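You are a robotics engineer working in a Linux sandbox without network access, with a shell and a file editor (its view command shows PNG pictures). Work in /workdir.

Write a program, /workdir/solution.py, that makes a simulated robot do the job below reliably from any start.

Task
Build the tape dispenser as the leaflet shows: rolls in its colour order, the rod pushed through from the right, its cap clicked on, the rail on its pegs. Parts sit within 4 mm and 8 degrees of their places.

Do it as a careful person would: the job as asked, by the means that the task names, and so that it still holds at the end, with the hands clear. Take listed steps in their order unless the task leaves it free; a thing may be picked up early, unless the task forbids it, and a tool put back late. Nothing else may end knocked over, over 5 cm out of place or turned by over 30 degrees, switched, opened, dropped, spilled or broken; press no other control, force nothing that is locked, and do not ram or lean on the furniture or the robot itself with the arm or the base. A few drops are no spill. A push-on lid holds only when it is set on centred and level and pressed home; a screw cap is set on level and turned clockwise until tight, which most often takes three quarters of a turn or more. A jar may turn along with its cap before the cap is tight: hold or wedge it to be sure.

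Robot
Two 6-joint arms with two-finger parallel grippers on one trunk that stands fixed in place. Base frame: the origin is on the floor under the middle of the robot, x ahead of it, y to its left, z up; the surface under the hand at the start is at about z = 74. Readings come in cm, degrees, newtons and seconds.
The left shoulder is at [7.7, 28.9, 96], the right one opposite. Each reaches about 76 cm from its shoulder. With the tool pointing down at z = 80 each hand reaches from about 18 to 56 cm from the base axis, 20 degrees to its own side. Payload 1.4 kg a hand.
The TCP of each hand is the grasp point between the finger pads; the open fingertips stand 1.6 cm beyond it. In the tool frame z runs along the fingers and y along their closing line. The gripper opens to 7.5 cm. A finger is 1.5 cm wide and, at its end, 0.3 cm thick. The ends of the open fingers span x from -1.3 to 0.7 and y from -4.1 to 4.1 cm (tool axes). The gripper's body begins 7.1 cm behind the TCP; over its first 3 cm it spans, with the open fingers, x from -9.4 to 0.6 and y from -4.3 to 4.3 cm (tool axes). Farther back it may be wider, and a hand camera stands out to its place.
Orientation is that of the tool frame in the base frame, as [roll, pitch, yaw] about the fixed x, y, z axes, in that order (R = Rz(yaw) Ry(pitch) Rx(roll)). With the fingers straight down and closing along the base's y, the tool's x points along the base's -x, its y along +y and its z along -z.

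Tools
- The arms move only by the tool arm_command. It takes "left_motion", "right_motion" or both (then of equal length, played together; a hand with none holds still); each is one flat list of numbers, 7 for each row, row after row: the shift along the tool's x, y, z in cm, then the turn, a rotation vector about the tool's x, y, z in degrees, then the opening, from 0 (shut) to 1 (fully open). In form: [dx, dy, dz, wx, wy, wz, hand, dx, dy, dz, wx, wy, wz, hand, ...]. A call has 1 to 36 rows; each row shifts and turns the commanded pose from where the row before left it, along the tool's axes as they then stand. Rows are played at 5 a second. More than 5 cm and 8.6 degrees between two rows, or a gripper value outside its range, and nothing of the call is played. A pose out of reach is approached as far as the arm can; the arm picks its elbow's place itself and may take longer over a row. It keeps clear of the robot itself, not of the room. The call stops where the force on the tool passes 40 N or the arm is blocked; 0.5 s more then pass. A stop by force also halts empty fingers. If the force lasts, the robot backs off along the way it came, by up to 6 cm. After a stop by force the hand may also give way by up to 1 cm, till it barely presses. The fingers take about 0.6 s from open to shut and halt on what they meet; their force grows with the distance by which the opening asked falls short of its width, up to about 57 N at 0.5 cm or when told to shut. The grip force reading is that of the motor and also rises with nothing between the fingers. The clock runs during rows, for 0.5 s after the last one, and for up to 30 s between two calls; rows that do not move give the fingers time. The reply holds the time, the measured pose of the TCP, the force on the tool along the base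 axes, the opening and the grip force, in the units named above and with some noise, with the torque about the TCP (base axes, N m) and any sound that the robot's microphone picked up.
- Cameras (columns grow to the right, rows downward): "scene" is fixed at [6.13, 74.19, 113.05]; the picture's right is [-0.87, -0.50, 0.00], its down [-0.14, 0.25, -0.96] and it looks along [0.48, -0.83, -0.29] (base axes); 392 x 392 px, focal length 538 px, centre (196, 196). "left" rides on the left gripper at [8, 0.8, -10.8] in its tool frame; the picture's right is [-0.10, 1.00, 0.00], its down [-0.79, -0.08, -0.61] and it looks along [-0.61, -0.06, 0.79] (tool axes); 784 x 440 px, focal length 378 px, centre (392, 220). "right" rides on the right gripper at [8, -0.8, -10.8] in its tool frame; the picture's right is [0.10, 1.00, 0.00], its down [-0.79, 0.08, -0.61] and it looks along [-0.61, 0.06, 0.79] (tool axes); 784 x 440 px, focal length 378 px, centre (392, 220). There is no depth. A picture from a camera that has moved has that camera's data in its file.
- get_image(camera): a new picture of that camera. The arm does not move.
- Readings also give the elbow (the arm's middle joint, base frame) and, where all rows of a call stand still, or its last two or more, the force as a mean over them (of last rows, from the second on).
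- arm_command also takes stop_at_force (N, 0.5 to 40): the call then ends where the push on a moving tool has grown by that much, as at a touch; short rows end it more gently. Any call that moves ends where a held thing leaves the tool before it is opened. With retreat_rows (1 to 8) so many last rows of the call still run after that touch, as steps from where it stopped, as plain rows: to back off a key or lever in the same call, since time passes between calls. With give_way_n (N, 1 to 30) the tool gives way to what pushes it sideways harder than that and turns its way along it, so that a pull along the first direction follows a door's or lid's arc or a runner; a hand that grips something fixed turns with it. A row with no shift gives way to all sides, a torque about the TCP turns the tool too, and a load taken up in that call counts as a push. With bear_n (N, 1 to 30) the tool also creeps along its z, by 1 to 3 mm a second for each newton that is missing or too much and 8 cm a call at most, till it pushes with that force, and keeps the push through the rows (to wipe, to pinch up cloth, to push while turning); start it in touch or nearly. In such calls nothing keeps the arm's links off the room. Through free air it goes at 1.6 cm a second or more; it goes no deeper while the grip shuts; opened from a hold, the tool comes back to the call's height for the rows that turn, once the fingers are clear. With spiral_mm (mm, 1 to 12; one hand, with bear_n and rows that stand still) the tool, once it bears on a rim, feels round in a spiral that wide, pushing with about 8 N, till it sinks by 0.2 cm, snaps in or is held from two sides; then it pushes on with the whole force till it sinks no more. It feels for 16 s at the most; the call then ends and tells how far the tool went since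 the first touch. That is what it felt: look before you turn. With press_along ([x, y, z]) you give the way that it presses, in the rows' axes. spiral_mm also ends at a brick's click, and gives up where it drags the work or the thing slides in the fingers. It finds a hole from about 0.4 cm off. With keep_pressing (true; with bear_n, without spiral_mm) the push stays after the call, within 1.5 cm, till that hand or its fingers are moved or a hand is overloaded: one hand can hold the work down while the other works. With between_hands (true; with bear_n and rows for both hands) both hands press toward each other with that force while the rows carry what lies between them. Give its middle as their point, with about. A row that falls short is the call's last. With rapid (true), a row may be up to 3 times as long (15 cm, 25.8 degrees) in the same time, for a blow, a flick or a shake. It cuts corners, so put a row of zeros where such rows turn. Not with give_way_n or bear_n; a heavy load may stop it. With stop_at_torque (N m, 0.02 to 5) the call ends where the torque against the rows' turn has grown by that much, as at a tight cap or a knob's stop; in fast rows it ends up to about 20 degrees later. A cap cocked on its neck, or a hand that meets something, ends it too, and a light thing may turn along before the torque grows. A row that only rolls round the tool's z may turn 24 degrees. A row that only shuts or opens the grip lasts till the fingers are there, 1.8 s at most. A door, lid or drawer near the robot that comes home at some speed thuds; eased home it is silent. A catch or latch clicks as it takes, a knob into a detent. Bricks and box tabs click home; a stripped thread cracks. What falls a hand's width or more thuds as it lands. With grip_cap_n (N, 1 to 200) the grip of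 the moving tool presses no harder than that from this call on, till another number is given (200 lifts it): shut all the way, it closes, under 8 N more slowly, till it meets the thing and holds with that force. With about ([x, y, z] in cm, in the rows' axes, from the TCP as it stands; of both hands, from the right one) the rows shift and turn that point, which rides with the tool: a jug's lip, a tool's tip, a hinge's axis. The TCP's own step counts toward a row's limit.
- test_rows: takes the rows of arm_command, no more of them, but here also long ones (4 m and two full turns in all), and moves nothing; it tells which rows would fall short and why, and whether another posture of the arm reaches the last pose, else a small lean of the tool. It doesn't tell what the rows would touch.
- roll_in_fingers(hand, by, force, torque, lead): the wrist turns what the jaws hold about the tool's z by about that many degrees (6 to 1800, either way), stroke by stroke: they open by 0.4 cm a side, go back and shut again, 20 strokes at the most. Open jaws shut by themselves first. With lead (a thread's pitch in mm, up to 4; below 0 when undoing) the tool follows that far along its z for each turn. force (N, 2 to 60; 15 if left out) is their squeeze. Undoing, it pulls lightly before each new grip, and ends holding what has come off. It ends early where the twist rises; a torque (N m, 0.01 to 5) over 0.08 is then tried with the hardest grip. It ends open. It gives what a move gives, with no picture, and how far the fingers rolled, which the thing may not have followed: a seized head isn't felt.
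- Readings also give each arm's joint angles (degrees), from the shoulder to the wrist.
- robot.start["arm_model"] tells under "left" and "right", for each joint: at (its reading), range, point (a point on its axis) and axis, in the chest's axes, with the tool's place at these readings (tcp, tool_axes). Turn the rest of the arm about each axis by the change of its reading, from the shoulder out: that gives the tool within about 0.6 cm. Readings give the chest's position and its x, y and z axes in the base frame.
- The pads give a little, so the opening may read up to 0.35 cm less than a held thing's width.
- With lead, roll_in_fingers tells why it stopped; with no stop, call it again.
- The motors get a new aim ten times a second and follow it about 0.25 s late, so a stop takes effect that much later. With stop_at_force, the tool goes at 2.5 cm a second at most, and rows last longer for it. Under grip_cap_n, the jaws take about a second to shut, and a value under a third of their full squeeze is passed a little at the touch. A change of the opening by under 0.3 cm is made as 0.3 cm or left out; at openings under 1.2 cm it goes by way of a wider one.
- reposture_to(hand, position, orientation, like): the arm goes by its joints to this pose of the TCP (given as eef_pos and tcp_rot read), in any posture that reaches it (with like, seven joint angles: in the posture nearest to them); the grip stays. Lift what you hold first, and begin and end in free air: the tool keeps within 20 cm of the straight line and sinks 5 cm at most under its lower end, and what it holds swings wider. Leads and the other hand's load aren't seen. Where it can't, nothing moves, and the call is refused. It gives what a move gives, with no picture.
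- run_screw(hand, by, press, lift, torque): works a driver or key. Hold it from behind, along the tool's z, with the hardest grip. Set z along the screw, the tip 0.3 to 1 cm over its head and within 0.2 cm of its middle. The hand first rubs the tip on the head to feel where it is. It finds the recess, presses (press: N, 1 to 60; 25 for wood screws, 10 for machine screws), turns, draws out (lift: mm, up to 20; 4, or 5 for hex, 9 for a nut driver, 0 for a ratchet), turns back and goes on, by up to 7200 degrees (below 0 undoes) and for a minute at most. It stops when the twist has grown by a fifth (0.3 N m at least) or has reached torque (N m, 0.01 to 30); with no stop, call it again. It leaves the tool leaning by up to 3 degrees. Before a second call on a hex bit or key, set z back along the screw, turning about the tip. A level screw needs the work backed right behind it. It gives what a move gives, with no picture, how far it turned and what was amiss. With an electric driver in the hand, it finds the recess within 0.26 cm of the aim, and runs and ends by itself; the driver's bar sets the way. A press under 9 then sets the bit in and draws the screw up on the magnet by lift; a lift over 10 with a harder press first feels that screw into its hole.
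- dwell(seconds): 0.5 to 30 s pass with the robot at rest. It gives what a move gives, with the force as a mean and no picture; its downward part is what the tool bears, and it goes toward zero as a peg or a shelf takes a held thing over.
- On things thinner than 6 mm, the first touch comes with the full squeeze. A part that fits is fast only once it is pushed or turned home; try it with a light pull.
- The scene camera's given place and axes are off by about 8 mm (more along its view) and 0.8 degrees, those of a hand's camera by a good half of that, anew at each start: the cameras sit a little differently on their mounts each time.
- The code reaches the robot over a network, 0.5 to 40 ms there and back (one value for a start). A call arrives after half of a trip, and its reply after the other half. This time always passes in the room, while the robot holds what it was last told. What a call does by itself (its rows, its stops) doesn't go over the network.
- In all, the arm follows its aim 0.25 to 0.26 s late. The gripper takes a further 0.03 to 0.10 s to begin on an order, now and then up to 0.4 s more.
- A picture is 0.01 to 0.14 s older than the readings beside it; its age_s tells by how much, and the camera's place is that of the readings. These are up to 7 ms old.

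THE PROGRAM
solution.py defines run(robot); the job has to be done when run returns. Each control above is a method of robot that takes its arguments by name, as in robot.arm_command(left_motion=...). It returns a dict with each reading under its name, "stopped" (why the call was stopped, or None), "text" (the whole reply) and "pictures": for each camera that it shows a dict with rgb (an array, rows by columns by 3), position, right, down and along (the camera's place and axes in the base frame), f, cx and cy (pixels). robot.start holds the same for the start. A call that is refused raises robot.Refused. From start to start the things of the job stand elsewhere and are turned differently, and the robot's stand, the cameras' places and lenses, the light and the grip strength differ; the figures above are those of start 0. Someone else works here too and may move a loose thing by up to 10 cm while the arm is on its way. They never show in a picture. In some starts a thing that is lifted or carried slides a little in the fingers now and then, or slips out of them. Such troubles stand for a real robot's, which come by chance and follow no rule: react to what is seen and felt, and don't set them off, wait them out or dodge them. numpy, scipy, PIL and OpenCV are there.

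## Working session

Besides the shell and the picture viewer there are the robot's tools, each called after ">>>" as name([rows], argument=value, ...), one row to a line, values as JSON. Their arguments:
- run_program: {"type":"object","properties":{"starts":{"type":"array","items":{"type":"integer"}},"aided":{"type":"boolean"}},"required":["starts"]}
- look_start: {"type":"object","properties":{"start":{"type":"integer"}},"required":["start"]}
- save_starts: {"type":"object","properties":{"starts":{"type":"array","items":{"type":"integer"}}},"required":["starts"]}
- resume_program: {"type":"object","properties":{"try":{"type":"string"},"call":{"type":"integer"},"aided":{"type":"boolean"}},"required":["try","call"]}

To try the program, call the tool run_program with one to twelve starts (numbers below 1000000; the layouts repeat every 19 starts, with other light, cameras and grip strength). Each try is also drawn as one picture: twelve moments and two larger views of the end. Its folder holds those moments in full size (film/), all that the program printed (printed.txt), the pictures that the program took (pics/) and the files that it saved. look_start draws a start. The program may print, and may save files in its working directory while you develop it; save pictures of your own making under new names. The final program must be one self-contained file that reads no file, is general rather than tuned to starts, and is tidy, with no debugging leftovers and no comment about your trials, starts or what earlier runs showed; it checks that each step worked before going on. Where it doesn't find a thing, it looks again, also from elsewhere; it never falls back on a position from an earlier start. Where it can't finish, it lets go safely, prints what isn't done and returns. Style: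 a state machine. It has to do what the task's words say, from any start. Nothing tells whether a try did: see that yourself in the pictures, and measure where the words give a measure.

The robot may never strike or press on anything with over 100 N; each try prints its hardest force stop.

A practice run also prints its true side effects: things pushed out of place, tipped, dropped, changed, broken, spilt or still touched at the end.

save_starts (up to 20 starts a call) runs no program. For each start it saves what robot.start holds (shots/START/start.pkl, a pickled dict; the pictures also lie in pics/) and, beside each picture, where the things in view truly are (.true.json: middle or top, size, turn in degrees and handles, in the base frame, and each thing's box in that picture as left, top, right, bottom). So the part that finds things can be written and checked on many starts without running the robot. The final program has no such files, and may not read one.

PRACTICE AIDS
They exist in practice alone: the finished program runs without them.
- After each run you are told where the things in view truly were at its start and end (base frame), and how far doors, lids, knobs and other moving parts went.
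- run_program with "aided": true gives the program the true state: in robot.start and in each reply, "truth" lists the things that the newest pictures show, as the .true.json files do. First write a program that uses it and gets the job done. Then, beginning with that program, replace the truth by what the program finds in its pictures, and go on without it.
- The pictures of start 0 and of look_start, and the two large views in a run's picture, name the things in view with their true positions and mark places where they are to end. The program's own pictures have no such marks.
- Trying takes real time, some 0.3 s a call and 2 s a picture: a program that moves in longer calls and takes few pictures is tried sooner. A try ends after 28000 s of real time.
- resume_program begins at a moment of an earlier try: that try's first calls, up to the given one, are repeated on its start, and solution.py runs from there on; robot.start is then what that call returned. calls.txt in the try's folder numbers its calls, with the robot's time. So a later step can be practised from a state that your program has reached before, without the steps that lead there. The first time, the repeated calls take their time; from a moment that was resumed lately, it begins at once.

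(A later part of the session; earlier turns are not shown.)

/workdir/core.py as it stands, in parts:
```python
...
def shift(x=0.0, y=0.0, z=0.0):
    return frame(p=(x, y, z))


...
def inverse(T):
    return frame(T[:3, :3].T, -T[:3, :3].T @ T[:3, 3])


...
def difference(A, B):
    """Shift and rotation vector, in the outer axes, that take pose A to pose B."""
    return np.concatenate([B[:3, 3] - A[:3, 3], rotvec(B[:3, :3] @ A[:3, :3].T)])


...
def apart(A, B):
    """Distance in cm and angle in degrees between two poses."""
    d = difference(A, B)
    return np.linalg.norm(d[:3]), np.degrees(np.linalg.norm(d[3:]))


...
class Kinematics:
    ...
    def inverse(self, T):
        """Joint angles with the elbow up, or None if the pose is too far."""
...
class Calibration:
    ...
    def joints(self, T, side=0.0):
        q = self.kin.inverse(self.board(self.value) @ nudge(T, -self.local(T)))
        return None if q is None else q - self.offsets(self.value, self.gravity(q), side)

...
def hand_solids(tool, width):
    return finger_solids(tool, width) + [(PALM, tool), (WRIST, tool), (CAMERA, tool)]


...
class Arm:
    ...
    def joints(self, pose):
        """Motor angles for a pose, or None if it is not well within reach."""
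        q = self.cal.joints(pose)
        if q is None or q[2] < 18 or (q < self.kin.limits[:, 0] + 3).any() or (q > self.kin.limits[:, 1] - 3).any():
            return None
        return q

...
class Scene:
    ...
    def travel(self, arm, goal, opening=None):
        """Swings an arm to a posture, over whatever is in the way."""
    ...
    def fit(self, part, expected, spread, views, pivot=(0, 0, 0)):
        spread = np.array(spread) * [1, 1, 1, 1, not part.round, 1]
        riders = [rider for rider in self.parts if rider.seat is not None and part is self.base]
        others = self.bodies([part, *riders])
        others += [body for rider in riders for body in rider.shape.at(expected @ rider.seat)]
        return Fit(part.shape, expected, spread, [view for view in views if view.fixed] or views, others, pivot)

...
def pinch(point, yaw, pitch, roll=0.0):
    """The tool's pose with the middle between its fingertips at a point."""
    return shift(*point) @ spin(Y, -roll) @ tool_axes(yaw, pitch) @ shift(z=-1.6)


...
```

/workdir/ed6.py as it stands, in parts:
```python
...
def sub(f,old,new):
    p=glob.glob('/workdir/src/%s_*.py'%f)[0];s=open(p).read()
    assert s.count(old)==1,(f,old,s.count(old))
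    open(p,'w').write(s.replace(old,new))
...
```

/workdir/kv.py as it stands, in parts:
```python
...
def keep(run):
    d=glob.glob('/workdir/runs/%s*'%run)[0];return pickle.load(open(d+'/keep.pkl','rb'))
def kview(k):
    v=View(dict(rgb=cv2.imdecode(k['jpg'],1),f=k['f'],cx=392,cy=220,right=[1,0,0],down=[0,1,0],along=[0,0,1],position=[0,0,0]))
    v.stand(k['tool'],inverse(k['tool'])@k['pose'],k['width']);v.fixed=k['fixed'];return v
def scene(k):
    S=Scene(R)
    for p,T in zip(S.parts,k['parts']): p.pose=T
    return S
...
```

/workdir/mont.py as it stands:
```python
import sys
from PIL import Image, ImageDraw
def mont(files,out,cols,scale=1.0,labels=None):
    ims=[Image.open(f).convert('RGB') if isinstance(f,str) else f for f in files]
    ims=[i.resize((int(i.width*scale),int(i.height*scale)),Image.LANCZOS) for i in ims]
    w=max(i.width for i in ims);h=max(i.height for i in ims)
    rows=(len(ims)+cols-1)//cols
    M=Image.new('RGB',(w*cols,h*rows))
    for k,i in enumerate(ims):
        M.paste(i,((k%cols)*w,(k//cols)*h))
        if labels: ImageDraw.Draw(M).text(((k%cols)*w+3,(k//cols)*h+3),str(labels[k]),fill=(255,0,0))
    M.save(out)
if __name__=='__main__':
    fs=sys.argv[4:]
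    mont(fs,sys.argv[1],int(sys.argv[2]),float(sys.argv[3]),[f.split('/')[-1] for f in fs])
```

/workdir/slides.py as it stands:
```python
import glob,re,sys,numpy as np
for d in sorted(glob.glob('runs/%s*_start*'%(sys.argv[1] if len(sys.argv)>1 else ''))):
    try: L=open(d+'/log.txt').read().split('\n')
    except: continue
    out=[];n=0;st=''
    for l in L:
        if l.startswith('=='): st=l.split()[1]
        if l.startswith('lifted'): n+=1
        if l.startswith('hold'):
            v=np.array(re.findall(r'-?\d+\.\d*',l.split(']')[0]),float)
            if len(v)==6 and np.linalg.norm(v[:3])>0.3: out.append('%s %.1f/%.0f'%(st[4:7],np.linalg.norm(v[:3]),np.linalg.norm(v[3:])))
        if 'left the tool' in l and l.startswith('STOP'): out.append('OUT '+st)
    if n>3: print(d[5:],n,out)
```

```bash
cd /workdir && cat src/d_fit.py; cat src/f_arm.py
```

```text
# ---------------------------------------------------------------- fitting outlines

def along_path(points, spacing):
    """Evenly spaced points of a polyline, with its direction at each."""
    points = np.asarray(points, float)
    steps = np.diff(points, axis=0)
    lengths = np.maximum(np.linalg.norm(steps, axis=1), 1e-9)
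    ends = np.cumsum(lengths)
    count = max(int(ends[-1] / spacing), 1)
    at = (np.arange(count) + 0.5) * ends[-1] / count
    i = np.searchsorted(ends, at)
    directions = steps[i] / lengths[i, None]
    return points[i + 1] - directions * (ends[i] - at)[:, None], directions


def closed(points):
    return np.vstack([points, points[:1]])


class Shape:
    """A rigid part: convex bodies, and borders of its faces that show as edges.

    A border is a polyline and its face's normal; the face lies to the left of it. The colour
    is one for all, or one for each outlined body.
    """

    def __init__(self, colour, bodies, outlined=(), borders=(), spacing=0.3):
        self.colours, self.spacing = (colour,) if isinstance(colour, str) else colour, spacing
        self.solids = [Solid(points) for points in bodies]
        self.outlined = [self.solids[i] for i in outlined]
        self.points = np.vstack([solid.points for solid in self.solids])
        self.borders = np.zeros((0, 4, 3))
        for path, normal in borders:
            points, directions = along_path(path, spacing)
            normals = np.tile(np.asarray(normal, float), (len(points), 1))
            rows = np.stack([points, directions, np.cross(normals, directions), normals], 1)
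            self.borders = np.vstack([self.borders, rows])

    def at(self, pose):
        return [(solid, pose) for solid in self.solids]

    def edges(self, view, pose, others):
        """Visible edge points in the part's frame, their outward picture normals and their body (-1 on borders)."""
        eye = apply(inverse(pose), view.pose[:3, 3])
        sight = eye - self.borders[:, 0]
        facing = (sight * self.borders[:, 3]).sum(1) > 0.15 * np.linalg.norm(sight, axis=1)
        rows = [self.borders[facing, :3]]
        for solid in self.outlined:
            corners = view.project(apply(pose, solid.points)).astype(np.float32)
            hull = cv2.convexHull(corners, returnPoints=False).ravel()
            points, directions = along_path(closed(solid.points[hull]), self.spacing)
            rows.append(np.stack([points, directions, solid.centre - points], 1))
        points, directions, inward = np.vstack(rows).transpose(1, 0, 2)
        body = np.repeat(np.arange(len(rows)) - 1, [len(row) for row in rows])
        uv, ahead, within = (view.project(apply(pose, points + 0.01 * d)) for d in (0, directions, inward))
        normals = (ahead - uv)[:, ::-1] * [1, -1]
        normals /= np.maximum(np.linalg.norm(normals, axis=1, keepdims=True), 1e-9)
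        normals *= -np.sign(((within - uv) * normals).sum(1, keepdims=True))
        keep = view.inside(uv, 6) & (apply(inverse(view.pose) @ pose, points)[:, 2] > 2)
        if "steel" in self.colours:   # its underside mirrors the mat
            keep &= (body != self.colours.index("steel")) | (points * (1, 0, 1) @ pose[2, :3] > -0.2)
        if keep.any():
            world = apply(pose, points[keep])
            keep[keep] = ~view.hidden(world, others) & ~view.hidden(world, self.at(pose), -0.03, fingers=False)
        return points[keep], normals[keep], body[keep]


def edge_candidates(view, colours, uv, normals, body, reach):
    """Offsets along the normals at which the picture has an edge of that material, and their scores."""
    t = np.arange(-reach - 4, reach + 5)
    line = uv[:, None] + t[:, None] * normals[:, None]
    beside = 1.2 * normals[:, None, ::-1] * [1, -1]
    rgb = sum(sample(view.raw, line + k * beside) for k in (-1, 0, 1)) * view.gain / 3
    material = np.choose(body.clip(0, len(colours) - 1)[:, None], [view.likeness(c, line) for c in colours])
    material = np.maximum(material, 0.6 * view.likeness("glare", line))

    def moved(values, *offsets):
        return sum(values[:, 4 + k:len(t) - 4 + k] for k in offsets) / len(offsets)

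    slope = np.zeros(rgb.shape[:2])
    slope[:, 1:-1] = np.linalg.norm(rgb[:, 2:] - rgb[:, :-2], axis=2)
    before, here, after = (moved(slope, k) for k in (-1, 0, 1))
    step = np.linalg.norm(moved(rgb, 2, 3) - moved(rgb, -2, -3), axis=2)
    contrast = np.minimum(2 * here, step) / (moved(rgb, 0).mean(2) + 40)
    score = contrast ** 2 / (contrast ** 2 + 0.2 ** 2) * (0.15 + 0.85 * moved(material, -3, -4))
    score *= 1 - 0.5 * (body >= 0)[:, None] * moved(material, 3, 4)
    score *= (here >= before) & (here > after) & view.inside(line[:, 4:-4], 5)
    clear = moved(sample(view.clear(), line), 0)
    score *= clear >= clear[:, reach, None]   # an edge that is expected in the open is not the outline of a finger
    bend = np.maximum(2 * here - before - after, 1e-6).clip(np.abs(after - before))
    return t[4:-4] + 0.5 * (after - before) / bend, score


class Fit:
    """The pose at which a shape's edges match the pictures best, near an expected pose.

    The spread holds the expected error along (cm) and about (degrees) the shape's own axes through the pivot.
    Of the `count` edge points in sight, `support` is the share that the pictures bear out.
    """

    def __init__(self, shape, expected, spread, views, others=(), pivot=(0, 0, 0)):
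        self.shape, self.views, self.others, self.pivot = shape, views, others, np.array(pivot, float)
        self.scale = np.r_[spread[:3], np.radians(spread[3:])]
        self.pose, self.state = expected, np.zeros(6)
        self.support, self.count = 0.0, 0
        if self.measure(None):
            self.guess()
            self.refine((3, 2))
        if self.measure(6):
            self.refine((2, 1.3, 1))
        if self.measure(4):
            self.refine((1, 0.8, 0.8))
            self.count, self.support = len(self.J), float((self.matches(1.2)[1] > 0.2).mean())

    @property
    def sure(self):
        return self.count > 25 and self.support > 0.6

    @property
    def evidence(self):
        return self.count * (self.support - 0.5)

    def measure(self, reach):
        found = []
        for view in self.views:
            points, normals, body = self.shape.edges(view, self.pose, self.others)
            if len(points):
                T = inverse(view.pose) @ self.pose
                local = apply(T, points)
                pull = np.c_[normals, -(normals * local[:, :2]).sum(1) / local[:, 2]]
                pull = pull * view.f / local[:, 2:] @ T[:3, :3]
                J = np.c_[pull, np.cross(points - self.pivot, pull)] * self.scale
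                found.append((view, view.project(apply(self.pose, points)), normals, body, J))
        if sum(len(f[1]) for f in found) < 8:
            return False
        self.J, self.step = np.vstack([f[4] for f in found]), np.zeros(6)
        self.reach = reach or int(np.clip(2.5 * np.percentile(np.linalg.norm(self.J, axis=1), 80), 6, 45))
        candidates = [edge_candidates(f[0], self.shape.colours, *f[1:4], self.reach) for f in found]
        self.offsets, self.scores = (np.vstack(c) for c in zip(*candidates))
        return True

    def guess(self):
        """Random search over the whole spread, narrowing round the best matches."""
        random, few = np.random.default_rng(0), slice(None, None, 1 + len(self.J) // 250)
        J, scores, rows = self.J[few], self.scores[few], np.arange(len(self.J[few]))
        best, width = np.zeros((1, 6)), 1.2
        for blur in (self.reach / 7, self.reach / 12, self.reach / 20, 0):
            blur = max(blur, 1.2)
            shifts = np.arange(-int(2.5 * blur), int(2.5 * blur) + 1)
            padded = np.pad(scores, ((0, 0), (len(shifts), len(shifts))))
            profile = np.max([np.roll(padded, k, 1) * np.exp(-0.5 * (k / blur) ** 2) for k in shifts], axis=0)
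            parents = best[random.integers(len(best), size=1500)]
            tried = np.vstack([best, parents + width * random.normal(size=parents.shape)])
            tried *= self.scale > 0
            columns = np.rint(tried @ J.T + self.reach + len(shifts)).astype(int).clip(0, profile.shape[1] - 1)
            merit = profile[rows, columns].mean(1) - 0.006 * (tried ** 2).sum(1)
            best, width = tried[np.argsort(-merit)[:12]], width / 2.5
        self.step = best[0]

    def matches(self, width):
        misses = self.offsets - (self.J @ self.step)[:, None]
        value = self.scores * np.exp(-0.5 * (misses / width) ** 2)
        rows, best = np.arange(len(value)), value.argmax(1)
        return self.offsets[rows, best], value[rows, best]

    def refine(self, widths):
        for width in widths:
            targets, weights = self.matches(width)
            weighted = self.J.T * weights * 0.5
            self.step = np.linalg.solve(weighted @ self.J + np.eye(6), weighted @ targets - self.state)
        move = self.step * self.scale
        self.pose = self.pose @ frame(turn(move[3:]), move[:3] + self.pivot) @ shift(*-self.pivot)
        self.state = self.state + self.step


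# ---------------------------------------------------------------- one arm

FRICTION = np.array([0.23, 0.65, 0.56, 0.35, 0.43, 0.45])   # degrees by which each joint trails its aim
STIFFNESS = np.array([80.0, 80, 80, 11, 10, 10])            # N m per radian
FLEX = 0.022                                                 # cm for each newton that the motors do not see
HELD_UP = 6.0                                                # degrees of lag that no load explains
PLAY = 0.15
BOARD_GUESS = (36.0, 0.0, 74.8)


def tool_axes(yaw=0.0, pitch=0.0, roll=0.0):
    """Fingers down with the camera on the near side, then leaned forward, sideways and turned."""
    return spin(Z, yaw) @ spin(X, roll) @ spin(Y, 180 - pitch)


def eased(count):
    return (1 - np.cos(np.pi * np.arange(1, count + 1) / count)) / 2


class Lag:
    """By how many degrees each joint trails its aim: a bias from loads, and friction against its motion."""

    SCATTER = np.array([0.05] * 3 + [0.0027] * 3)   # of the tool, from one stop to the next

    def __init__(self):
        self.bias, self.friction = np.zeros(6), FRICTION.copy()
        self.cov = np.diag(np.repeat([0.5, 0.12], 6)) ** 2

    def at(self, lead):
        return self.bias + self.friction * lead

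    def lead(self, lag):
        return np.clip((lag - self.bias) / self.friction, -1, 1)

    def doubt(self, bias, friction=0.0):
        self.cov = self.cov + np.diag(np.repeat([bias, friction], 6)) ** 2

    def learn(self, lead, lag, jacobian):
        """Takes in the lag of the joints that were sliding when a move ended."""
        spread = np.linalg.pinv(jacobian) * self.SCATTER
        scatter, sliding = spread @ spread.T, np.abs(lead) == 1
        self.cov[:6, :6] += 0.2 * scatter
        H = np.c_[np.eye(6), np.diag(lead)][sliding]
        noise = (scatter + 0.002 * np.eye(6))[sliding][:, sliding]
        gain = self.cov @ H.T @ np.linalg.inv(H @ self.cov @ H.T + noise)
        step = gain @ (lag - self.at(lead))[sliding]
        self.bias = self.bias + step[:6]
        self.friction = np.clip(self.friction + step[6:], 0.3 * FRICTION, 2.5 * FRICTION)
        self.cov = self.cov - gain @ H @ self.cov


def send(paths, **options):
    """Plays joint aims and openings on one arm or both; tells why the motion was cut short, if it was."""
    arms = list(paths)
    for first in range(0, len(paths[arms[0]]), 36):
        pieces = {arm: path[first:first + 36] for arm, path in paths.items()}
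        reply = arms[0].robot.arm_command(**{arm.hand + "_motion": arm.rows(pieces[arm]) for arm in arms}, **options)
        for arm in arms:
            arm.aim, arm.opening = pieces[arm][-1]
            arm.read(reply)
        for arm in arms: TRACE.append(dict(hand=arm.hand, aims=np.array([p[0] for p in paths[arm][first:first + 36]]), q=arm.q, bias=np.c_[arm.lag.bias, arm.lag.friction], f=reply[arm.hand + "_wrist_force"], t=reply[arm.hand + "_ft_torque"], load=arm.load and arm.load.name, time=reply["time"], text=reply["text"], J=arm.kin.jacobian(arm.q)))  #dev
        if reply["stopped"] or "short" in reply["text"]:
            note("STOP", reply["stopped"], reply["text"][:200])  #dev
            for arm in arms:
                arm.resync()
            return reply["stopped"] or "fell short"
    return None


class Arm:
    """A hand with its camera. Poses are the true ones, in the board's frame."""

    def __init__(self, robot, hand):
        self.robot, self.hand, self.side = robot, hand, 1 if hand == "left" else -1
        self.kin = Kinematics(robot.start, hand)
        self.cal = Calibration(self.kin, BOARD_GUESS)
        self.q, self.slack, self.lag = None, np.zeros(6), Lag()
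        self.mount, self.gain = None, 1.0
        self.load, self.hold, self.grasp, self.origin = None, None, None, None
        self.read(robot.start)
        self.aim, self.opening = self.q, min(self.width, OPEN)

    def read(self, reply):
        roll, pitch, yaw = reply[self.hand + "_tcp_rot"]
        self.reading = shift(*reply[self.hand + "_eef_pos"]) @ spin(Z, yaw) @ spin(Y, pitch) @ spin(X, roll)
        rounded, q = np.array(reply[self.hand + "_joint angles"])[JOINTS], self.kin.inverse(self.reading)
        q = rounded if q is None or np.abs(q - rounded).max() > 3 else q
        if self.q is not None:
            self.slack = np.clip(self.slack + (q - self.q) / PLAY, -1, 1)
        self.q, self.reply, self.width = q, reply, reply[self.hand + "_gripper_width"]

    def resync(self):
        self.aim = self.q + self.lag.at(0)
        self.lag.doubt(0.5)

    @property
    def pose(self):
        return self.cal.pose(self.q, self.slack)

    def joints(self, pose):
        """Motor angles for a pose, or None if it is not well within reach."""
        q = self.cal.joints(pose)
        if q is None or q[2] < 18 or (q < self.kin.limits[:, 0] + 3).any() or (q > self.kin.limits[:, 1] - 3).any():
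            return None
        return q

    def strain(self, q):
        """How awkward a posture is: 0 when easy, about 1 near a limit."""
        room = np.minimum(q - self.kin.limits[:, 0], self.kin.limits[:, 1] - q)
        return (np.maximum(1 - room / 20, 0) ** 2).sum() + max((55 - q[2]) / 37, 0) ** 2

    def solids(self, q=None, width=None):
        """The hand and the forearm."""
        q = self.q if q is None else q
        tool, points, axes = self.kin.chain(q)
        along = unit(points[3] - points[2])
        forearm = inverse(tool) @ frame(np.array([along, axes[2], cross(along, axes[2])]).T, points[3])
        pose = self.cal.pose(q, self.slack)
        return hand_solids(pose, self.width if width is None else width) + [(FOREARM, pose @ forearm)]

    def rows(self, path):
        numbers, before = [], self.aim
        for aim, opening in path:
            step = inverse(self.kin.forward(before)) @ self.kin.forward(aim)
            numbers += [*step[:3, 3], *np.degrees(rotvec(step[:3, :3])), min(max(opening / OPEN, 0), 1)]
            before = aim
        return [float(n) for n in numbers]

    def play(self, aims, opening=None, **options):
        opening = self.opening if opening is None else opening
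        return send({self: [(aim, opening) for aim in aims]}, **options)

    def relax(self):
        """Takes the aim back to where the arm is, so that it presses on nothing."""
        way = self.q + self.lag.at(0) - self.aim
        self.play([self.aim + s * way for s in np.linspace(0, 1, int(np.abs(way).sum() / 7) + 2)[1:]])

    def led(self, path):
        """Aims that run ahead of a joint path by as much as each joint trails, and the joints' last directions."""
        lead, aims = self.lag.lead(self.aim - self.q), []
        for before, q in zip([self.q, *path], path):
            lead = np.clip(lead + (q - before) / 0.08, -1, 1)
            aims.append(q + self.lag.at(lead))
        return aims, lead

    def follow(self, path, opening=None, free=True, **options):
        """Moves along a joint path and comes to rest. A move in free air teaches the lag."""
        start, (aims, lead) = self.q, self.led(path)
        stopped = self.play(aims + aims[-1:], opening, **options)
        way = np.abs(self.q - start).max()
        self.lag.doubt(min(0.01 + 0.015 * way, 0.4), min(0.005 + 0.003 * way, 0.06))
        if free and not stopped:
            if np.abs(self.aim - self.q).max() > HELD_UP:
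                self.relax()
                raise Trouble("the %s hand has met something on its way" % self.hand)
            driven = ((path[-1] - np.array([start, *path])) * lead).max(0) > 0.7
            self.lag.learn(lead * driven, self.aim - self.q, self.kin.jacobian(self.q))
            if not self.load and np.abs(self.lag.bias).max() > 2.5:   # more than any sag: a stop has put the aim off
                self.aim, self.lag.bias = self.aim - self.lag.bias, np.zeros(6)
        return stopped

    def swing(self, *goals, opening=None, speed=16.0):
        """Moves every joint evenly to its goal, from one posture to the next."""
        path = []
        for start, goal in zip((self.q, *goals), goals):
            poses = [self.kin.forward(start + s * (goal - start)) for s in np.linspace(0, 1, 7)]
            far, angle = 6 * np.max([apart(a, b) for a, b in zip(poses, poses[1:])], axis=0)
            path += [start + s * (goal - start) for s in eased(int(np.pi / 2 * max(far * 5 / speed, angle / 7)) + 2)]
        return self.follow(path, opening)

    def through(self, poses):
        """The joint path through poses, of which the first is about the present one."""
        path = [self.cal.joints(pose, self.slack) for pose in poses]
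        if any(q is None for q in path):
            raise Trouble("a move is out of reach")
        return [q + (self.q - path[0]) * s for q, s in zip(path, np.linspace(1, 0, len(path)))][1:]

    def line(self, goal, speed=4.0, opening=None, **options):
        return self.follow(self.through([self.pose, *between(self.pose, goal, speed)]), opening, **options)

    def reach(self, goal, tolerance):
        """Goes straight to a pose in free air, again if a load makes the hand fall short of it."""
        for _ in range(4):
            if apart(self.pose, goal)[0] > tolerance:
                self.line(goal)

    def arrive(self, goal, way=-1.5 * Z):
        """Comes to a pose along a way, with a run-up for every joint: only that makes the stop repeatable."""
        start, end = (self.cal.joints(pose) for pose in (shift(*-way) @ goal, goal))
        if start is None or end is None:
            raise Trouble("a move is out of reach")
        side = np.where(end - start > -0.2, 1, -1)
        run, end = side * np.maximum(np.abs(end - start), 1.0), self.cal.joints(goal, side)
        back = end - run - self.q
        path = [self.q + s * back for s in eased(int(np.abs(back).max() / 2) + 2)]
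        return self.follow(path + [end - s * run for s in np.linspace(1, 0, 5)])

    def grip(self, opening, force=200):
        self.play([self.aim], opening, grip_cap_n=force)

    def picture(self):
        return View(self.robot.get_image(camera=self.hand)["pictures"][self.hand], self.gain)

    def find_mount(self, view, least):
        """Finds where the camera truly sits on the hand, if that share of the open fingers' outline shows."""
        view.pose = inverse(self.reading) @ view.given
        fit = Fit(finger_outline(self.width), np.eye(4), [0.45] * 3 + [0.4] * 3, [view])
        note("mount", self.hand, fit.support, difference(np.eye(4), fit.pose) * [1, 1, 1, 57, 57, 57])  #dev
        if fit.support > least:
            self.mount = inverse(fit.pose) @ view.pose

    def look(self, free=True):
        """A picture with the camera's true pose. In free air it also teaches the calibration."""
        view, back = self.picture(), inverse(self.mount)
        view.stand(self.pose, self.mount, self.width)
        fix = grid_fix(view, view.pose)
        if fix is not None:
            fix = self.whole_cells(view, fix)
        if fix is not None:
            view.stand(fix @ back, self.mount, self.width)
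            view.fixed, self.gain = True, np.sqrt(self.gain * view.gain)
            if free:
                self.cal.learn(self.q, self.slack, view.tool)
            self.cal.pin(self.q, self.slack, view.tool)
        return view

    def whole_cells(self, view, fix):
        """Settles which grid cells are in view, by the calibration and by the board's rims."""
        cells = [None, None]
        for _ in range(2 if self.cal.anchor is not None else 0):
            steps = [range(-2, 3) if cell is None else [cell] for cell in cells]
            options = [shift(GRID * i, GRID * j) @ fix for i, j in itertools.product(*steps)]
            misfit = self.cal.misfit(self.q, self.slack, [T @ inverse(self.mount) for T in options])
            best, second = np.sort([*misfit, np.inf])[:2]
            if best < self.cal.GATE and second > 2 * best + 10:
                return options[misfit.argmin()]
            cells = edge_cells(view, fix)
        cells = edge_cells(view, fix)
        return None if None in cells else shift(GRID * cells[0], GRID * cells[1]) @ fix


class Push:
    """A hand that bears along a line through a point of its tool, with the give of its joints made up for."""

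    def __init__(self, arm, origin, point, way):
        self.arm, self.origin, self.point, self.way = arm, origin, np.asarray(point, float), way
        self.force, self.trim = 0.0, np.zeros(6)

    @property
    def depth(self):
        """How far the hand has come beyond its origin."""
        return self.way @ (apply(self.arm.pose, self.point) - apply(self.origin, self.point)) - FLEX * self.force

    def posture(self, depth):
        q = self.arm.cal.joints(shift(*(depth + FLEX * self.force) * self.way) @ self.origin, self.arm.slack)
        if q is None:
            raise Trouble("a push is out of reach")
        return q

    def give(self, q):
        """The degrees by which each joint gives under one newton."""
        way = self.way @ self.arm.cal.robot[:3, :3]
        lever = self.arm.kin.forward(q)[:3, :3] @ self.point
        return np.degrees(np.degrees(np.r_[way, cross(lever, way)] @ self.arm.kin.jacobian(q)) / 100 / STIFFNESS)

    def path(self, depth):
        """Rows toward a depth, which also take out what the hand is off its line."""
        arm, q = self.arm, self.posture(depth)
        self.trim = 0.8 * self.trim + 0.6 * (self.posture(self.depth) - arm.q)
        goal = q + arm.lag.at(0) + self.force * self.give(q) + self.trim
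        return [(arm.aim + s * (goal - arm.aim), arm.opening) for s in (1 / 3, 2 / 3, 1)]


class Weight(Push):
    """A push that holds a thing down; how deep the hand is tells nothing about the work."""

    depth = 0.0


class Press:
    """One hand drives along its line while the other, if there is one, stands its ground against it."""

    def __init__(self, driver, anvil=None, balance=0.0):
        self.driver, self.anvil, self.balance = driver, anvil, balance
        self.snapped, self.force, self.short = False, 0.0, 0.0

    @property
    def backed(self):
        return self.anvil.depth if self.anvil else 0.0

    def step(self, depth):
        paths = {self.driver.arm: self.driver.path(depth)}
        if self.anvil:
            self.anvil.force = self.driver.force + self.balance
            paths[self.anvil.arm] = self.anvil.path(0)
        stopped, leeway = send(paths), 4 + self.driver.force / 4
        self.balance = np.clip(self.balance - 1.6 * self.backed, -leeway, leeway)
        self.snapped |= any(sound in self.driver.arm.reply["text"] for sound in ("snap", "click"))
        note("  vice %.1f %.1f  %.2f %.2f" % (self.driver.force, self.balance, self.driver.depth, self.backed), *[(difference(shift(*p.depth * p.way) @ p.origin, p.arm.pose) * [1, 1, 1, 57, 57, 57])[[0, 2, 3, 5]] for p in (self.driver, self.anvil) if p], self.driver.arm.reply[self.driver.arm.hand + "_wrist_force"], "SNAP" * self.snapped)  #dev
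        if stopped:
            self.driver.force = self.balance = 0.0
        return stopped

    def close(self, depth, rate, most, known=0.0):
        """Presses on to a depth, a snap or the most force, then eases off; keeps that force and the shortfall.

        The force grows by up to that rate in each step in which the hand falls behind, and faster
        while it is under one that is known to be needed.
        """
        driver = self.driver
        for _ in range(100):
            before = driver.depth
            if self.step(min(before + 0.8, depth + 0.3 - self.backed)):
                break
            if driver.depth + self.backed > depth or self.snapped or driver.force > most:
                break
            gain = max(rate, (known - driver.force) / 2)
            driver.force = max(driver.force + gain * max(1 - (driver.depth - before) / 0.6, -1.5), 0)
        reached, balance = driver.depth, self.balance
        self.force, self.short = driver.force, depth - reached - self.backed
        note("pressed %d steps %.1f N short %.2f" % (_, self.force, self.short), self.snapped)  #dev
        tru(driver.arm, "end")  #dev
        for share in np.linspace(1, 0, int(self.force / 5) + 2)[1:]:
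            driver.force, self.balance = share * self.force, share * balance
            if self.step(reached):
                break
        for push in filter(None, (driver, self.anvil)):
            push.arm.lag.doubt(0.5)
```

```bash
cd /workdir && python3 slides.py 2>/dev/null | awk 'length>22' | tail -40; sed -n 383,470p runs/110_start508/log.txt | grep -v "^left_\|^STOP" | cut -c1-150
```

```text
082_start120 16 ['div 0.4/1', 'div 0.4/1', 'OUT set_rail']
082_start121 16 ['div 0.4/1', 'rol 0.5/1', '_ro 0.4/1']
082_start122 16 ['rol 0.3/1', 'rol 0.3/2', 'rai 0.3/0']
082_start123 16 ['rol 0.4/1', 'rai 0.3/0']
085_start115 5 ['rai 0.3/1']
086_start124 16 ['div 0.3/1', 'div 0.3/1', 'div 0.4/1', 'div 0.4/1', 'rol 0.3/1']
086_start125 15 ['div 0.4/1']
086_start126 15 ['div 0.3/1', 'div 0.4/1', 'div 0.4/1', 'rol 0.4/0', 'rol 0.5/0', 'cap 0.3/0', 'rai 0.4/0']
086_start127 16 ['rod 0.3/1']
086_start128 16 ['div 0.3/1', 'rol 0.4/0']
086_start129 17 ['div 0.3/1', 'div 0.3/1']
086_start130 16 ['div 0.4/1', 'div 0.6/1', 'div 0.5/1', 'div 0.4/3', 'rol 0.3/1']
086_start131 17 ['div 0.6/2', 'div 0.5/2', 'div 0.4/0', 'div 0.7/2', 'div 0.5/0', 'rol 0.3/0', 'OUT set_rail', 'rai 0.4/1']
086_start132 16 ['div 0.3/1', 'rol 0.3/0', 'rol 0.3/0', 'rai 0.3/2', 'rai 0.4/1']
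086_start133 16 ['div 0.4/1', 'div 0.3/3', 'div 0.4/1', 'rol 0.4/0', 'rod 0.6/3', 'rod 0.5/3']
086_start134 15 ['div 0.5/1', 'div 0.4/1', 'div 0.3/1', 'rol 0.3/0', 'OUT set_roll', 'rol 0.3/2']
088_start140 16 ['_ro 0.5/2']
088_start147 16 ['div 0.4/1', 'rol 0.4/0', 'rol 0.3/0', 'rol 0.3/0', 'rai 0.3/1']
097_start160 16 ['div 0.4/1']
097_start161 16 ['div 0.3/1', 'div 0.4/1', 'rol 0.3/1', 'rai 0.4/1']
097_start162 16 ['div 0.4/1', 'rai 0.3/1']
097_start163 15 ['div 0.3/1', 'div 0.4/1', 'div 0.3/1']
097_start164 15 ['div 0.3/1', 'div 0.4/1', 'rol 0.3/1']
097_start165 16 ['div 0.3/0']
097_start166 16 ['div 0.3/1']
097_start167 17 ['div 0.4/1']
097_start168 16 ['rai 0.3/0']
097_start169 17 ['OUT place_base', 'div 0.3/1', 'div 0.3/1', 'div 0.3/0', 'div 0.4/0', 'rol 0.3/2', 'rod 0.3/2']
097_start170 16 ['div 0.4/0']
097_start171 16 ['div 0.4/1', 'rod 0.3/0']
110_start277 15 ['div 0.4/1', 'div 0.5/1', 'div 0.4/1']
110_start403 16 ['div 0.3/0', 'div 0.3/1', 'div 0.3/3', 'div 0.3/1', 'rol 0.3/1', 'rol 0.4/1']
110_start412 16 ['div 0.5/2', 'div 0.3/3', 'div 0.3/1']
110_start432 16 ['rol 0.3/0', 'rol 0.3/0', 'rai 0.3/3']
110_start461 16 ['div 0.3/2', 'rai 0.7/1']
110_start467 15 ['div 0.4/1', 'div 0.3/1', 'rol 0.5/0']
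110_start476 15 ['div 0.4/2', 'div 0.4/1', 'div 0.4/2', 'div 0.4/1', 'div 0.3/1', 'rol 0.3/0', 'rai 0.3/1']
110_start508 14 ['div 0.6/0', 'div 0.4/1', 'rol 0.3/1', 'rod 1.2/6', 'rod 0.6/4']
110_start538 15 ['div 0.3/1']
110_start552 18 ['OUT place_base', 'div 0.4/1', 'div 0.5/1', 'div 0.3/1', 'OUT set_divider', 'div 0.3/4', 'rol 0.5/1', 'rai 0.3/1']
  trim 7.30 0
  trim 6.69 0
look 73 right True [-0.05  0.09 -0.02] 586.10
look 74 left True [-0.02  0.   -0.04] 575.10
hold [ 0.4   0.12 -0.41 -2.86  0.16 -2.48] 0.84 187
track [-0. -0. -0.] 1.00 45 3.1/1.00 5.1/0.99 4.5/1.00 4.9/0.92 3.0/0.64 -2.8/0.92
poise [ 1.38 -0.67 -1.73  0.44 -0.58 -0.11]
  trim 8.14 0
  trim 8.53 0
  trim 9.37 0
  trim 11.27 0

  trim 11.00 0
  trim 10.77 0
look 75 right True [-0.01  0.08 -0.01] 592.10
look 76 left True [-0.03  0.01 -0.02] 575.10
hold [-0.16  0.02  0.22  1.17 -0.07  0.82] 0.85 195
track [0.   0.01 0.05] 1.00 41 3.2/1.00 5.2/0.99 4.6/1.00 4.9/0.92 3.1/0.66 -2.7/1.00
poise [ 1.39 -1.06 -1.7   0.92 -1.01 -0.4 ]

  trim 7.01 0

  trim 7.52 0
```

```bash
cd /workdir && cat t113.py | head -50; cat t115.py | head -50
```

```text
from t112 import *
from PIL import Image
from mont import mont
ims=[]
for run in ['097_start166','110_start476']:
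    K=pickle.load(open(glob.glob('runs/%s*'%run)[0]+'/keep.pkl','rb'));go=dict(left=1.,right=1.);gn=dict(go)
    for i,k in enumerate(K):
        h=k['hand'];raw=cv2.imdecode(k['jpg'],1)
        a=go[h]=O.mat_gain(raw,go[h]);b=N.mat_gain(raw,gn[h]);d=np.log(b/a*np.ones(3))
        if abs(d[1])>0.1:
            vo,vn=view(O,k,a),view(N,k,gn[h])
            print(run,i,k['fixed'],a,b,gn[h],O.leaflet_order(vo),O.LOG[-1],N.leaflet_order(vn),N.LOG[-1])
            ims+=[Image.fromarray((raw*g).clip(0,255).astype(np.uint8)) for g in(a,b)]
        if k['fixed']: gn[h]=np.sqrt(gn[h]*b)
mont(ims,'v/a.png',2,0.7,list('abcd'))
from kv import *
rows=[]
for d in sorted(glob.glob('runs/*/ck.pkl')):
    if int(d[5:8])<78: continue
    C=pickle.load(open(d,'rb'));T=pickle.load(open(d[:-6]+'trace.pkl','rb'))
    for a,b in zip(C,C[1:]):
        if a['state']=='aim_rod':
            q=np.array([t['q'] for t in T if t['hand']=='right' and a['time']<t['time']<=b['time']])
            h0,h1=(c['arms'][1]['f']['hold'] for c in(a,b))
            if len(q): rows.append((round(q[:,5].min(),1),d[5:-7],round(apart(h0,h1)[1],1),(apply(Calibration.board(a['arms'][0]['cal']['value']),a['parts'][0][0][:3,3])[:2]).round(1).tolist(),round(yaw_of(Calibration.board(a['arms'][0]['cal']['value'])@a['parts'][0][0]),1)))
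rows.sort();print(len(rows));[print(r) for r in rows[:10]];print(np.percentile([r[0] for r in rows],[25,50,75,100]),np.percentile([r[2] for r in rows],[50,90,99]))
```

```bash
cd /workdir && cat > t117.py <<'E'
from kv import *
K=keep('110_start508')
tool=pinch((0, -10, -0.4), 90, 40, -12); nominal=inverse(tool)
idx=[i for i in range(69,len(K)-1) if K[i]['hand']=='right' and K[i+1]['hand']=='left' and 2<K[i]['width']<2.5]
for i in idx[:24]:
    k=K[i];S=scene(K[i]);vs=[kview(K[i]),kview(K[i+1])]
    vs[0].fingers+=hand_solids(K[i+1]['tool'],K[i+1]['width']);vs[1].fingers+=hand_solids(k['tool'],k['width'])
    cur=inverse(k['tool'])@S.rod.pose
    out=[]
    for h in (cur,nominal):
        axes=h[:3,:3].T**2;spread=np.r_[axes@(0.35,0.12,0.35),axes@(2,5,2)]
        f=S.fit(S.rod,k['tool']@h,spread,vs,inverse(h)[:3,3])
        out.append('%s sup %.2f n %d ev %.0f'%((difference(k['tool']@nominal,f.pose)*[1,1,1,57,57,57]).round(1),f.support,f.count,f.evidence))
    print(i,' | '.join(out))
E
python3 t117.py
```

```text
69 [ 0.2  0.  -0.   0.3 -0.2 -0.3] sup 0.72 n 320 ev 72 | [ 0.1  0.  -0.   0.1 -0.  -0.5] sup 0.72 n 314 ev 68
71 [ 0.1  0.  -0.   0.2 -0.1 -0.4] sup 0.68 n 312 ev 56 | [ 0.1  0.  -0.   0.2 -0.  -0.4] sup 0.68 n 313 ev 56
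73 [ 1.2 -0.1 -1.3 -6.5  0.4 -6.1] sup 0.80 n 193 ev 58 | [ 0.1  0.  -0.   0.1  0.  -0.4] sup 0.63 n 313 ev 42
75 [ 1.1 -0.1 -1.2 -6.1  0.3 -5.8] sup 0.84 n 196 ev 67 | [ 0.2  0.  -0.1  0.   0.  -0.5] sup 0.73 n 314 ev 71
77 [ 1.1 -0.1 -1.2 -6.4  0.3 -5.9] sup 0.88 n 200 ev 75 | [ 0.1  0.  -0.1  0.1  0.  -0.3] sup 0.79 n 320 ev 94
79 [ 1.1 -0.1 -1.2 -6.5  0.3 -6. ] sup 0.85 n 196 ev 68 | [ 0.1  0.  -0.1 -0.1  0.  -0.4] sup 0.70 n 314 ev 64
81 [ 1.2 -0.1 -1.3 -6.9  0.3 -6.2] sup 0.83 n 191 ev 62 | [ 0.1  0.  -0.1 -0.2  0.  -0.4] sup 0.70 n 314 ev 63
83 [ 1.2 -0.1 -1.3 -7.2  0.4 -6.6] sup 0.89 n 191 ev 75 | [ 0.1  0.  -0.1 -0.2  0.  -0.4] sup 0.72 n 314 ev 69
```

```bash
cd /workdir && diff -r src_bak13 src | grep -v "#dev"; cat ed6.py | head -20; cat build.py
```

```text
diff -r src_bak13/c_view.py src/c_view.py
35,36c35,36
< def mat_gain(raw, otherwise):
<     """The factors that give the mat about its standard colour, or those given if too little of it shows."""
---
> def mat_gain(raw, usual):
>     """The factors that give the mat about its standard colour, or the usual ones if too little of it shows."""
38c38
<     r, g, b = small.T
---
>     r, g, b = (small * usual).T
44c44
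<         return otherwise
---
>         return usual
46c46,47
<     return np.float32(gain[1] * (gain / gain[1]) ** 0.6)
---
>     sheen = np.clip(0.4 * np.log(gain / gain[1]), -0.06, 0.06)   # this much of the mat's cast is not the light's
>     return np.float32(gain / np.exp(sheen))
diff -r src_bak13/d_fit.py src/d_fit.py
87a88,89
>     clear = moved(sample(view.clear(), line), 0)
>     score *= clear >= clear[:, reach, None]   # an edge that is expected in the open is not the outline of a finger
diff -r src_bak13/e_parts.py src/e_parts.py
114c114,115
<               (shift(z=0.7) @ spin(Y, 90), FULL_TURN, (0, 0.7, 0.5, 3, 0, 0))]
---
>               (shift(z=0.7) @ spin(Y, 90), FULL_TURN, (0, 0.7, 0.5, 3, 0, 0)),
>               (shift(z=DECK + 1.9), HALF_TURN, (0.4, 0.7, 0.5, 3, 2, 2))]
diff -r src_bak13/f_arm.py src/f_arm.py
202,204c202
<         view = View(self.robot.get_image(camera=self.hand)["pictures"][self.hand], self.gain)
<         self.gain = view.gain
<         return view
---
>         return View(self.robot.get_image(camera=self.hand)["pictures"][self.hand], self.gain)
223c221
<             view.fixed = True
---
>             view.fixed, self.gain = True, np.sqrt(self.gain * view.gain)
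diff -r src_bak13/h_scene.py src/h_scene.py
125a126,135
>     def observe(self, arm, target, yaw, pitch, distance):
>         """Looks at a point of the base, again more steeply and from farther off till the mat's grid is clear."""
>         for attempt in range(3):
>             with contextlib.suppress(Trouble):
>                 self.watch(arm, target, yaw * (1 - 0.15 * attempt), pitch - 8 * attempt, distance + 2 * attempt)
>                 view = self.look(arm)
>                 if view.fixed:
>                     return view
>         raise Trouble("the %s camera gets no clear view of the base" % arm.hand)
> 
142c152
<         return Fit(part.shape, expected, spread, views, others, pivot)
---
>         return Fit(part.shape, expected, spread, [view for view in views if view.fixed] or views, others, pivot)
diff -r src_bak13/j_job.py src/j_job.py
200c200
<             self.watch(self.left, (AXIS_X, -10, AXIS_Z), -10, 20, 22)
---
>             self.observe(self.left, (AXIS_X, -10, AXIS_Z), -10, 20, 22)
347,348c347,348
<         grasps = [Grasp(pitch / 30, arm, pinch((0, -y * arm.side, 0.55), -90 * arm.side, pitch), 1.4, 3.0)
<                   for arm in self.arms for pitch, y in ((5, 0.5), (15, 1.25))]
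---
>         grasps = [Grasp(pitch / 30 + 3 - gap, arm, pinch((0, -y * arm.side, 0.55), -90 * arm.side, pitch), 1.4, gap)
>                   for arm in self.arms for pitch, y in ((5, 0.5), (15, 1.25)) for gap in (3.0, 2.1)]
353c353
<         self.watch(watcher, (PEG_X, PEG_Y * watcher.side, 4), -55 * watcher.side, 35, 25)
---
>         self.observe(watcher, (PEG_X, PEG_Y * watcher.side, 4), -55 * watcher.side, 35, 25)
358c358
<             if self.guide(arm, [shift(z=0.1) @ aside @ RAIL_SEAT], 2)[2] < 0.8:
---
>             if self.guide(arm, [shift(z=0.1) @ aside @ RAIL_SEAT], 2)[2] < 0.4:
378,379c378
<         self.watch(arm, (-1.3, 0, AXIS_Z), 0, 5, 26)
<         views, parts = [self.look(arm)], set()
---
>         views, parts = [self.observe(arm, (-1.3, 0, AXIS_Z), 0, 5, 26)], set()
389c388,389
<                 if fit.support < 0.5 or far > 0.4 or angle > 8:
---
>                 least, tilt = (0.75, 2.5) if part is self.rail else (0.5, 8)   # a rail on one peg hardly tilts
>                 if fit.support < least or far > 0.4 or angle > tilt:
414a415,417
>         if self.rail in doubtful:
>             self.rail.pose = self.rail.seat = self.rail.place = None
>             raise Trouble("the rail does not sit on both pegs")
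463,464c466,467
<             ready = self.right.load is self.rod and self.right.grasp is self.head_grasp and not self.left.load
<             return "aim_rod" if ready else "take_rod"
---
>             straight = self.right.load is self.rod and apart(self.right.hold, inverse(self.head_grasp.tool))[1] < 4
>             return "aim_rod" if straight and not self.left.load else "take_rod"
import glob
def sub(f,old,new):
    p=glob.glob('/workdir/src/%s_*.py'%f)[0];s=open(p).read()
    assert s.count(old)==1,(f,old,s.count(old))
    open(p,'w').write(s.replace(old,new))
if __name__=='__main__':
    sub('e','''    borders = [(rectangle(4.8, 10.0, DECK - 0.02), Z), ([(-1.75, -8.7, DECK), (-1.75, 8.7, DECK)], Z),
               ([(-4.8, 10, 0.02), (-4.8, -10, 0.02)], -X)]
    borders += [([(AXIS_X - 0.8 * side, y + 0.35 * side, DECK), (AXIS_X + 0.8 * side, y + 0.35 * side, DECK)], Z)
                for y in SLOTS for side in (1, -1)]
''','''    rim, foot = DECK + 0.07, 0.18
    tops = ([(-1.75, -8.7), (-1.75, 8.7)], [(-1.75, 10), (-4.8, 10), (-4.8, -10), (-1.75, -10)],
            [(4.15, -10), (4.8, -10), (4.8, 10), (4.15, 10)])
    borders = [([(x, y, rim) for x, y in path], Z) for path in tops] + [([(-4.8, 10, foot), (-4.8, -10, foot)], -X)]
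    for side in (1, -1):
        end = [(4.8, 10, rim), (4.8, 10, foot), (-4.8, 10, foot), (-4.8, 10, rim)]
        borders += [(np.array(end) * [side, side, 1], side * Y),
                    ([(AXIS_X + x * side, 10 * side, DECK - 0.02) for x in (2.9, -2.9)], Z)]
        borders += [([(AXIS_X + x * side, y + 0.35 * side, DECK) for x in (-0.8, 0.8)], Z) for y in SLOTS]
''')
"""build.py [extra.py ...] [RUN:CALL]   development build;   build.py final   the tidy one"""
import glob,sys,pickle,base64,re
parts=sorted(glob.glob('/workdir/src/[a-y]_*.py'))
def source(): return ''.join(open(p).read() for p in parts)
if __name__=='__main__':
    s=source()
    open('/workdir/core.py','w').write(s)
    if 'final' in sys.argv:
        s=''.join(l for l in s.splitlines(True) if not l.rstrip().endswith('#dev'))
        open('/workdir/solution.py','w').write(re.sub(r'\n{4,}','\n\n\n',s).rstrip()+'\n');sys.exit()
    extra=''.join('\n\n'+open(f).read() for f in sys.argv[1:] if f.endswith('.py'))
    for a in sys.argv[1:]:
        if ':' in a:
            run,n=a.split(':');C=pickle.load(open(glob.glob('/workdir/runs/%s*'%run)[0]+'/ck.pkl','rb'))
            c=[c for c in C if c['n']==int(n)][-1];print(c['state'],c['time'])
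            extra+='\nCKPT=%r\n'%base64.b64encode(pickle.dumps(c))
    open('/workdir/solution.py','w').write(s.rstrip()+'\n'+extra)
```

```bash
cd /workdir && python3 - <<'E'
from ed6 import sub
sub('j','''            straight = self.right.load is self.rod and apart(self.right.hold, inverse(self.head_grasp.tool))[1] < 4
            return "aim_rod" if straight and not self.left.load else "take_rod"
''','''            ready = self.right.load is self.rod and self.right.grasp is self.head_grasp and not self.left.load
            return "aim_rod" if ready else "take_rod"
''')
sub('j','''        self.travel(arm, arm.joints(self.base.pose @ shift(0, -1, 0.5) @ before @ inverse(arm.hold)))
        for height in (0, 0.18, -0.18):
''','''        self.travel(arm, arm.joints(self.base.pose @ shift(0, -1, 0.5) @ before @ arm.grasp.tool))
        for height in (0, 0.18, -0.18):
            arm.hold = inverse(arm.grasp.tool)   # each try measures it afresh
''')
E
cat xdev.py; python3 build.py xdev.py 110_start508:346
```

```text
import pickle,traceback,glob,copy
class Proxy:
    def __init__(s,robot): s.r=robot;s.n=0;s.start=robot.start;s.Refused=robot.Refused;s.time=robot.start['time']
    def __getattr__(s,k):
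        f=getattr(s.r,k)
        def g(**kw):
            s.n+=1;out=f(**kw);s.time=out.get('time',s.time);return out
        return g
CK=[]
def tru(J,tag):
    a=getattr(J,'right',J);R=a.robot
    if 'truth' not in a.reply: return
    t=R.get_image(camera='left')['truth']+R.get_image(camera='right')['truth']
    get=lambda n:sorted({tuple(x['centre']):x for x in t if x['name']==n}.values(),key=lambda x:x['centre'][1])
    if not get('dispenser base'): return
    b=get('dispenser base')[0];B=inverse(flat(*b['centre'][:2],wrap(b['yaw']+90,180),74.88))
    rel=lambda x,ref:'(%.1f %.1f %.1f/%s)'%(*(apply(B,x['centre'])-ref),x.get('tilt'))
    out=[rel(d,(AXIS_X,SLOTS[np.abs(SLOTS-apply(B,d['centre'])[1]).argmin()],AXIS_Z)) for d in get('divider')]
    for n,S in(('dispenser rod',ROD_SEAT),('end cap',CAP_SEAT),('front rail',RAIL_SEAT)):
        out+=[n.split()[-1]+rel(x,S[:3,3]) for x in get(n) if np.abs(apply(B,x['centre'])-S[:3,3])[[0,2]].max()<4]
    out+=['rolls']+['%.1f'%min(apply(B,d['centre'])[1]-CRADLES,key=abs) for d in get('washi tape')]
    note('TRUE',tag,b['centre'][:2],b['yaw'],*out)
def checkpoint(J,state):
    P=J.left.robot
    arms=[dict(cal={k:getattr(a.cal,k) for k in('value','cov','anchor','rest')},lag=dict(a.lag.__dict__),f={k:getattr(a,k) for k in('q','slack','mount','aim','opening','hold','width','origin')},load=a.load and J.parts.index(a.load),grasp=a.grasp and a.grasp._replace(arm=None)._asdict()) for a in J.arms]
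    job={k:v for k,v in J.__dict__.items() if isinstance(v,(int,float,bool,str,tuple,type(None),collections.Counter)) and k not in('arms','leaflet') and not isinstance(v,Grasp)}
    CK.append(copy.deepcopy(dict(sheet=J.leaflet[1] if J.leaflet[0] is STAND else None,n=P.n,time=P.time,state=state,arms=arms,job=job,parts=[(p.pose,p.spread,p.seat,p.place) for p in J.parts],racks=[(s.points,T) for s,T in J.racks],start={k:v for k,v in J.start.items() if k not in('pictures','truth')})))
    note('==',state,'call',P.n,'t',P.time)
def restore(P):
    now=P.start
    import base64
    c=pickle.loads(base64.b64decode(CKPT))
    assert abs(c['time']-now['time'])<3,(c['time'],now['time'])
    P.start=c['start'];P.n=c['n'];J=Job(P);c['job'].pop('leaflet',None);J.__dict__.update(c['job']);J.lookouts=[]
    if c.get('sheet') is not None: J.leaflet=STAND,c['sheet']
    for a,d in zip(J.arms,c['arms']):
        a.cal.__dict__.update(d['cal']);a.lag.__dict__.update(d['lag']);a.__dict__.update(d['f']);a.read(now)
        a.load=None if d['load'] is None else J.parts[d['load']];a.grasp=d['grasp'] and Grasp(**d['grasp'])._replace(arm=a)
        for g in(J.head_grasp,J.cap_grasp):
            if a.grasp and np.allclose(a.grasp.tool,g.tool): a.grasp=g
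    for p,d in zip(J.parts,c['parts']): p.pose,p.spread,p.seat,p.place=(*d,None)[:4]
    for p in J.dividers:
        if p.seat is not None: p.place=shift(AXIS_X,SLOTS[np.abs(SLOTS-p.seat[1,3]).argmin()],AXIS_Z)
    J.racks=[(Solid(p),T) for p,T in c['racks']]
    return J,c['state']
def run(robot):
    P=Proxy(robot)
    try:
        J,state=restore(P) if robot.start['time']>0.5 else (Job(P),'begin')
        if 'experiment' in globals(): experiment(J,state)
        else: J.run(state if hasattr(J,state) else J.next_state())
        checkpoint(J,'end')
    except Exception: print(traceback.format_exc()[-500:])
    open('log.txt','w').write('\n'.join(LOG))
    for n,o in(('keep',KEEP),('trace',TRACE),('ck',CK)): pickle.dump(o,open(n+'.pkl','wb'))
survey 621.6
```

>>> resume_program(try="110_start508", call=346)

```text
start 508: the program ran to its end; ended at 1075 s after 344 calls; force stops 0; side effects: none; picture: runs/114_start508/film.png
truly, at the start (base frame, cm): dispenser base middle [43.4, -3.4, 76.8], turned 103.0 degrees; divider middle [40.6, 30.1, 78.5], turned -90.0 degrees; divider middle [40.6, 26.1, 78.5], turned -90.0 degrees; divider middle [40.6, 22.1, 78.5], turned -90.0 degrees; divider middle [40.6, 18.1, 78.5], turned -90.0 degrees; divider middle [40.6, 14.1, 78.5], turned -90.0 degrees; divider middle [40.6, 10.1, 78.5], turned -90.0 degrees; washi tape middle [27.1, -35.6, 77.2], turned -178.0 degrees; washi tape middle [27.1, -46.8, 77.2], turned -178.0 degrees; washi tape middle [27.1, -24.4, 77.2], turned -178.0 degrees; washi tape middle [27.1, -41.2, 77.2], turned -178.0 degrees; washi tape middle [27.1, -30.0, 77.2], turned -178.0 degrees; dispenser rod middle [45.1, -35.1, 76.2], turned -98.0 degrees; front rail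 middle [24.5, -2.9, 76.3], turned 66.0 degrees; end cap middle [27.6, 14.1, 76.2], turned -90.0 degrees; blue project board middle [32.6, -8.4, 75.1], turned -90.0 degrees
truly, at the end (base frame, cm): dispenser base middle [29.3, 0.3, 76.8], turned -94.0 degrees; divider middle [31.2, 8.7, 80.0], turned -94.0 degrees; divider middle [30.9, 5.3, 80.0], turned -94.0 degrees; divider middle [30.7, 2.0, 80.0], turned -94.0 degrees; divider middle [30.5, -1.4, 80.0], turned -94.0 degrees; divider middle [30.2, -4.8, 80.0], turned -94.0 degrees; divider middle [30.0, -8.2, 80.0], turned -94.0 degrees; washi tape middle [31.0, 6.8, 79.8], turned -4.0 degrees; washi tape middle [30.8, 3.7, 79.8], turned -4.0 degrees; washi tape middle [30.5, 0.5, 79.8], turned 176.0 degrees; washi tape middle [30.3, -2.9, 79.8], turned -4.0 degrees; washi tape middle [30.0, -6.3, 79.8], turned -4.0 degrees; dispenser rod middle [30.7, -0.2, 79.8], turned -4.0 degrees; front rail middle [25.8, 0.6, 79.0], turned 86.0 degrees; end cap middle [31.4, 10.0, 79.8], turned -5.0 degrees; blue project board middle [32.7, -8.2, 75.1], turned -90.0 degrees
The dispenser is built.
```

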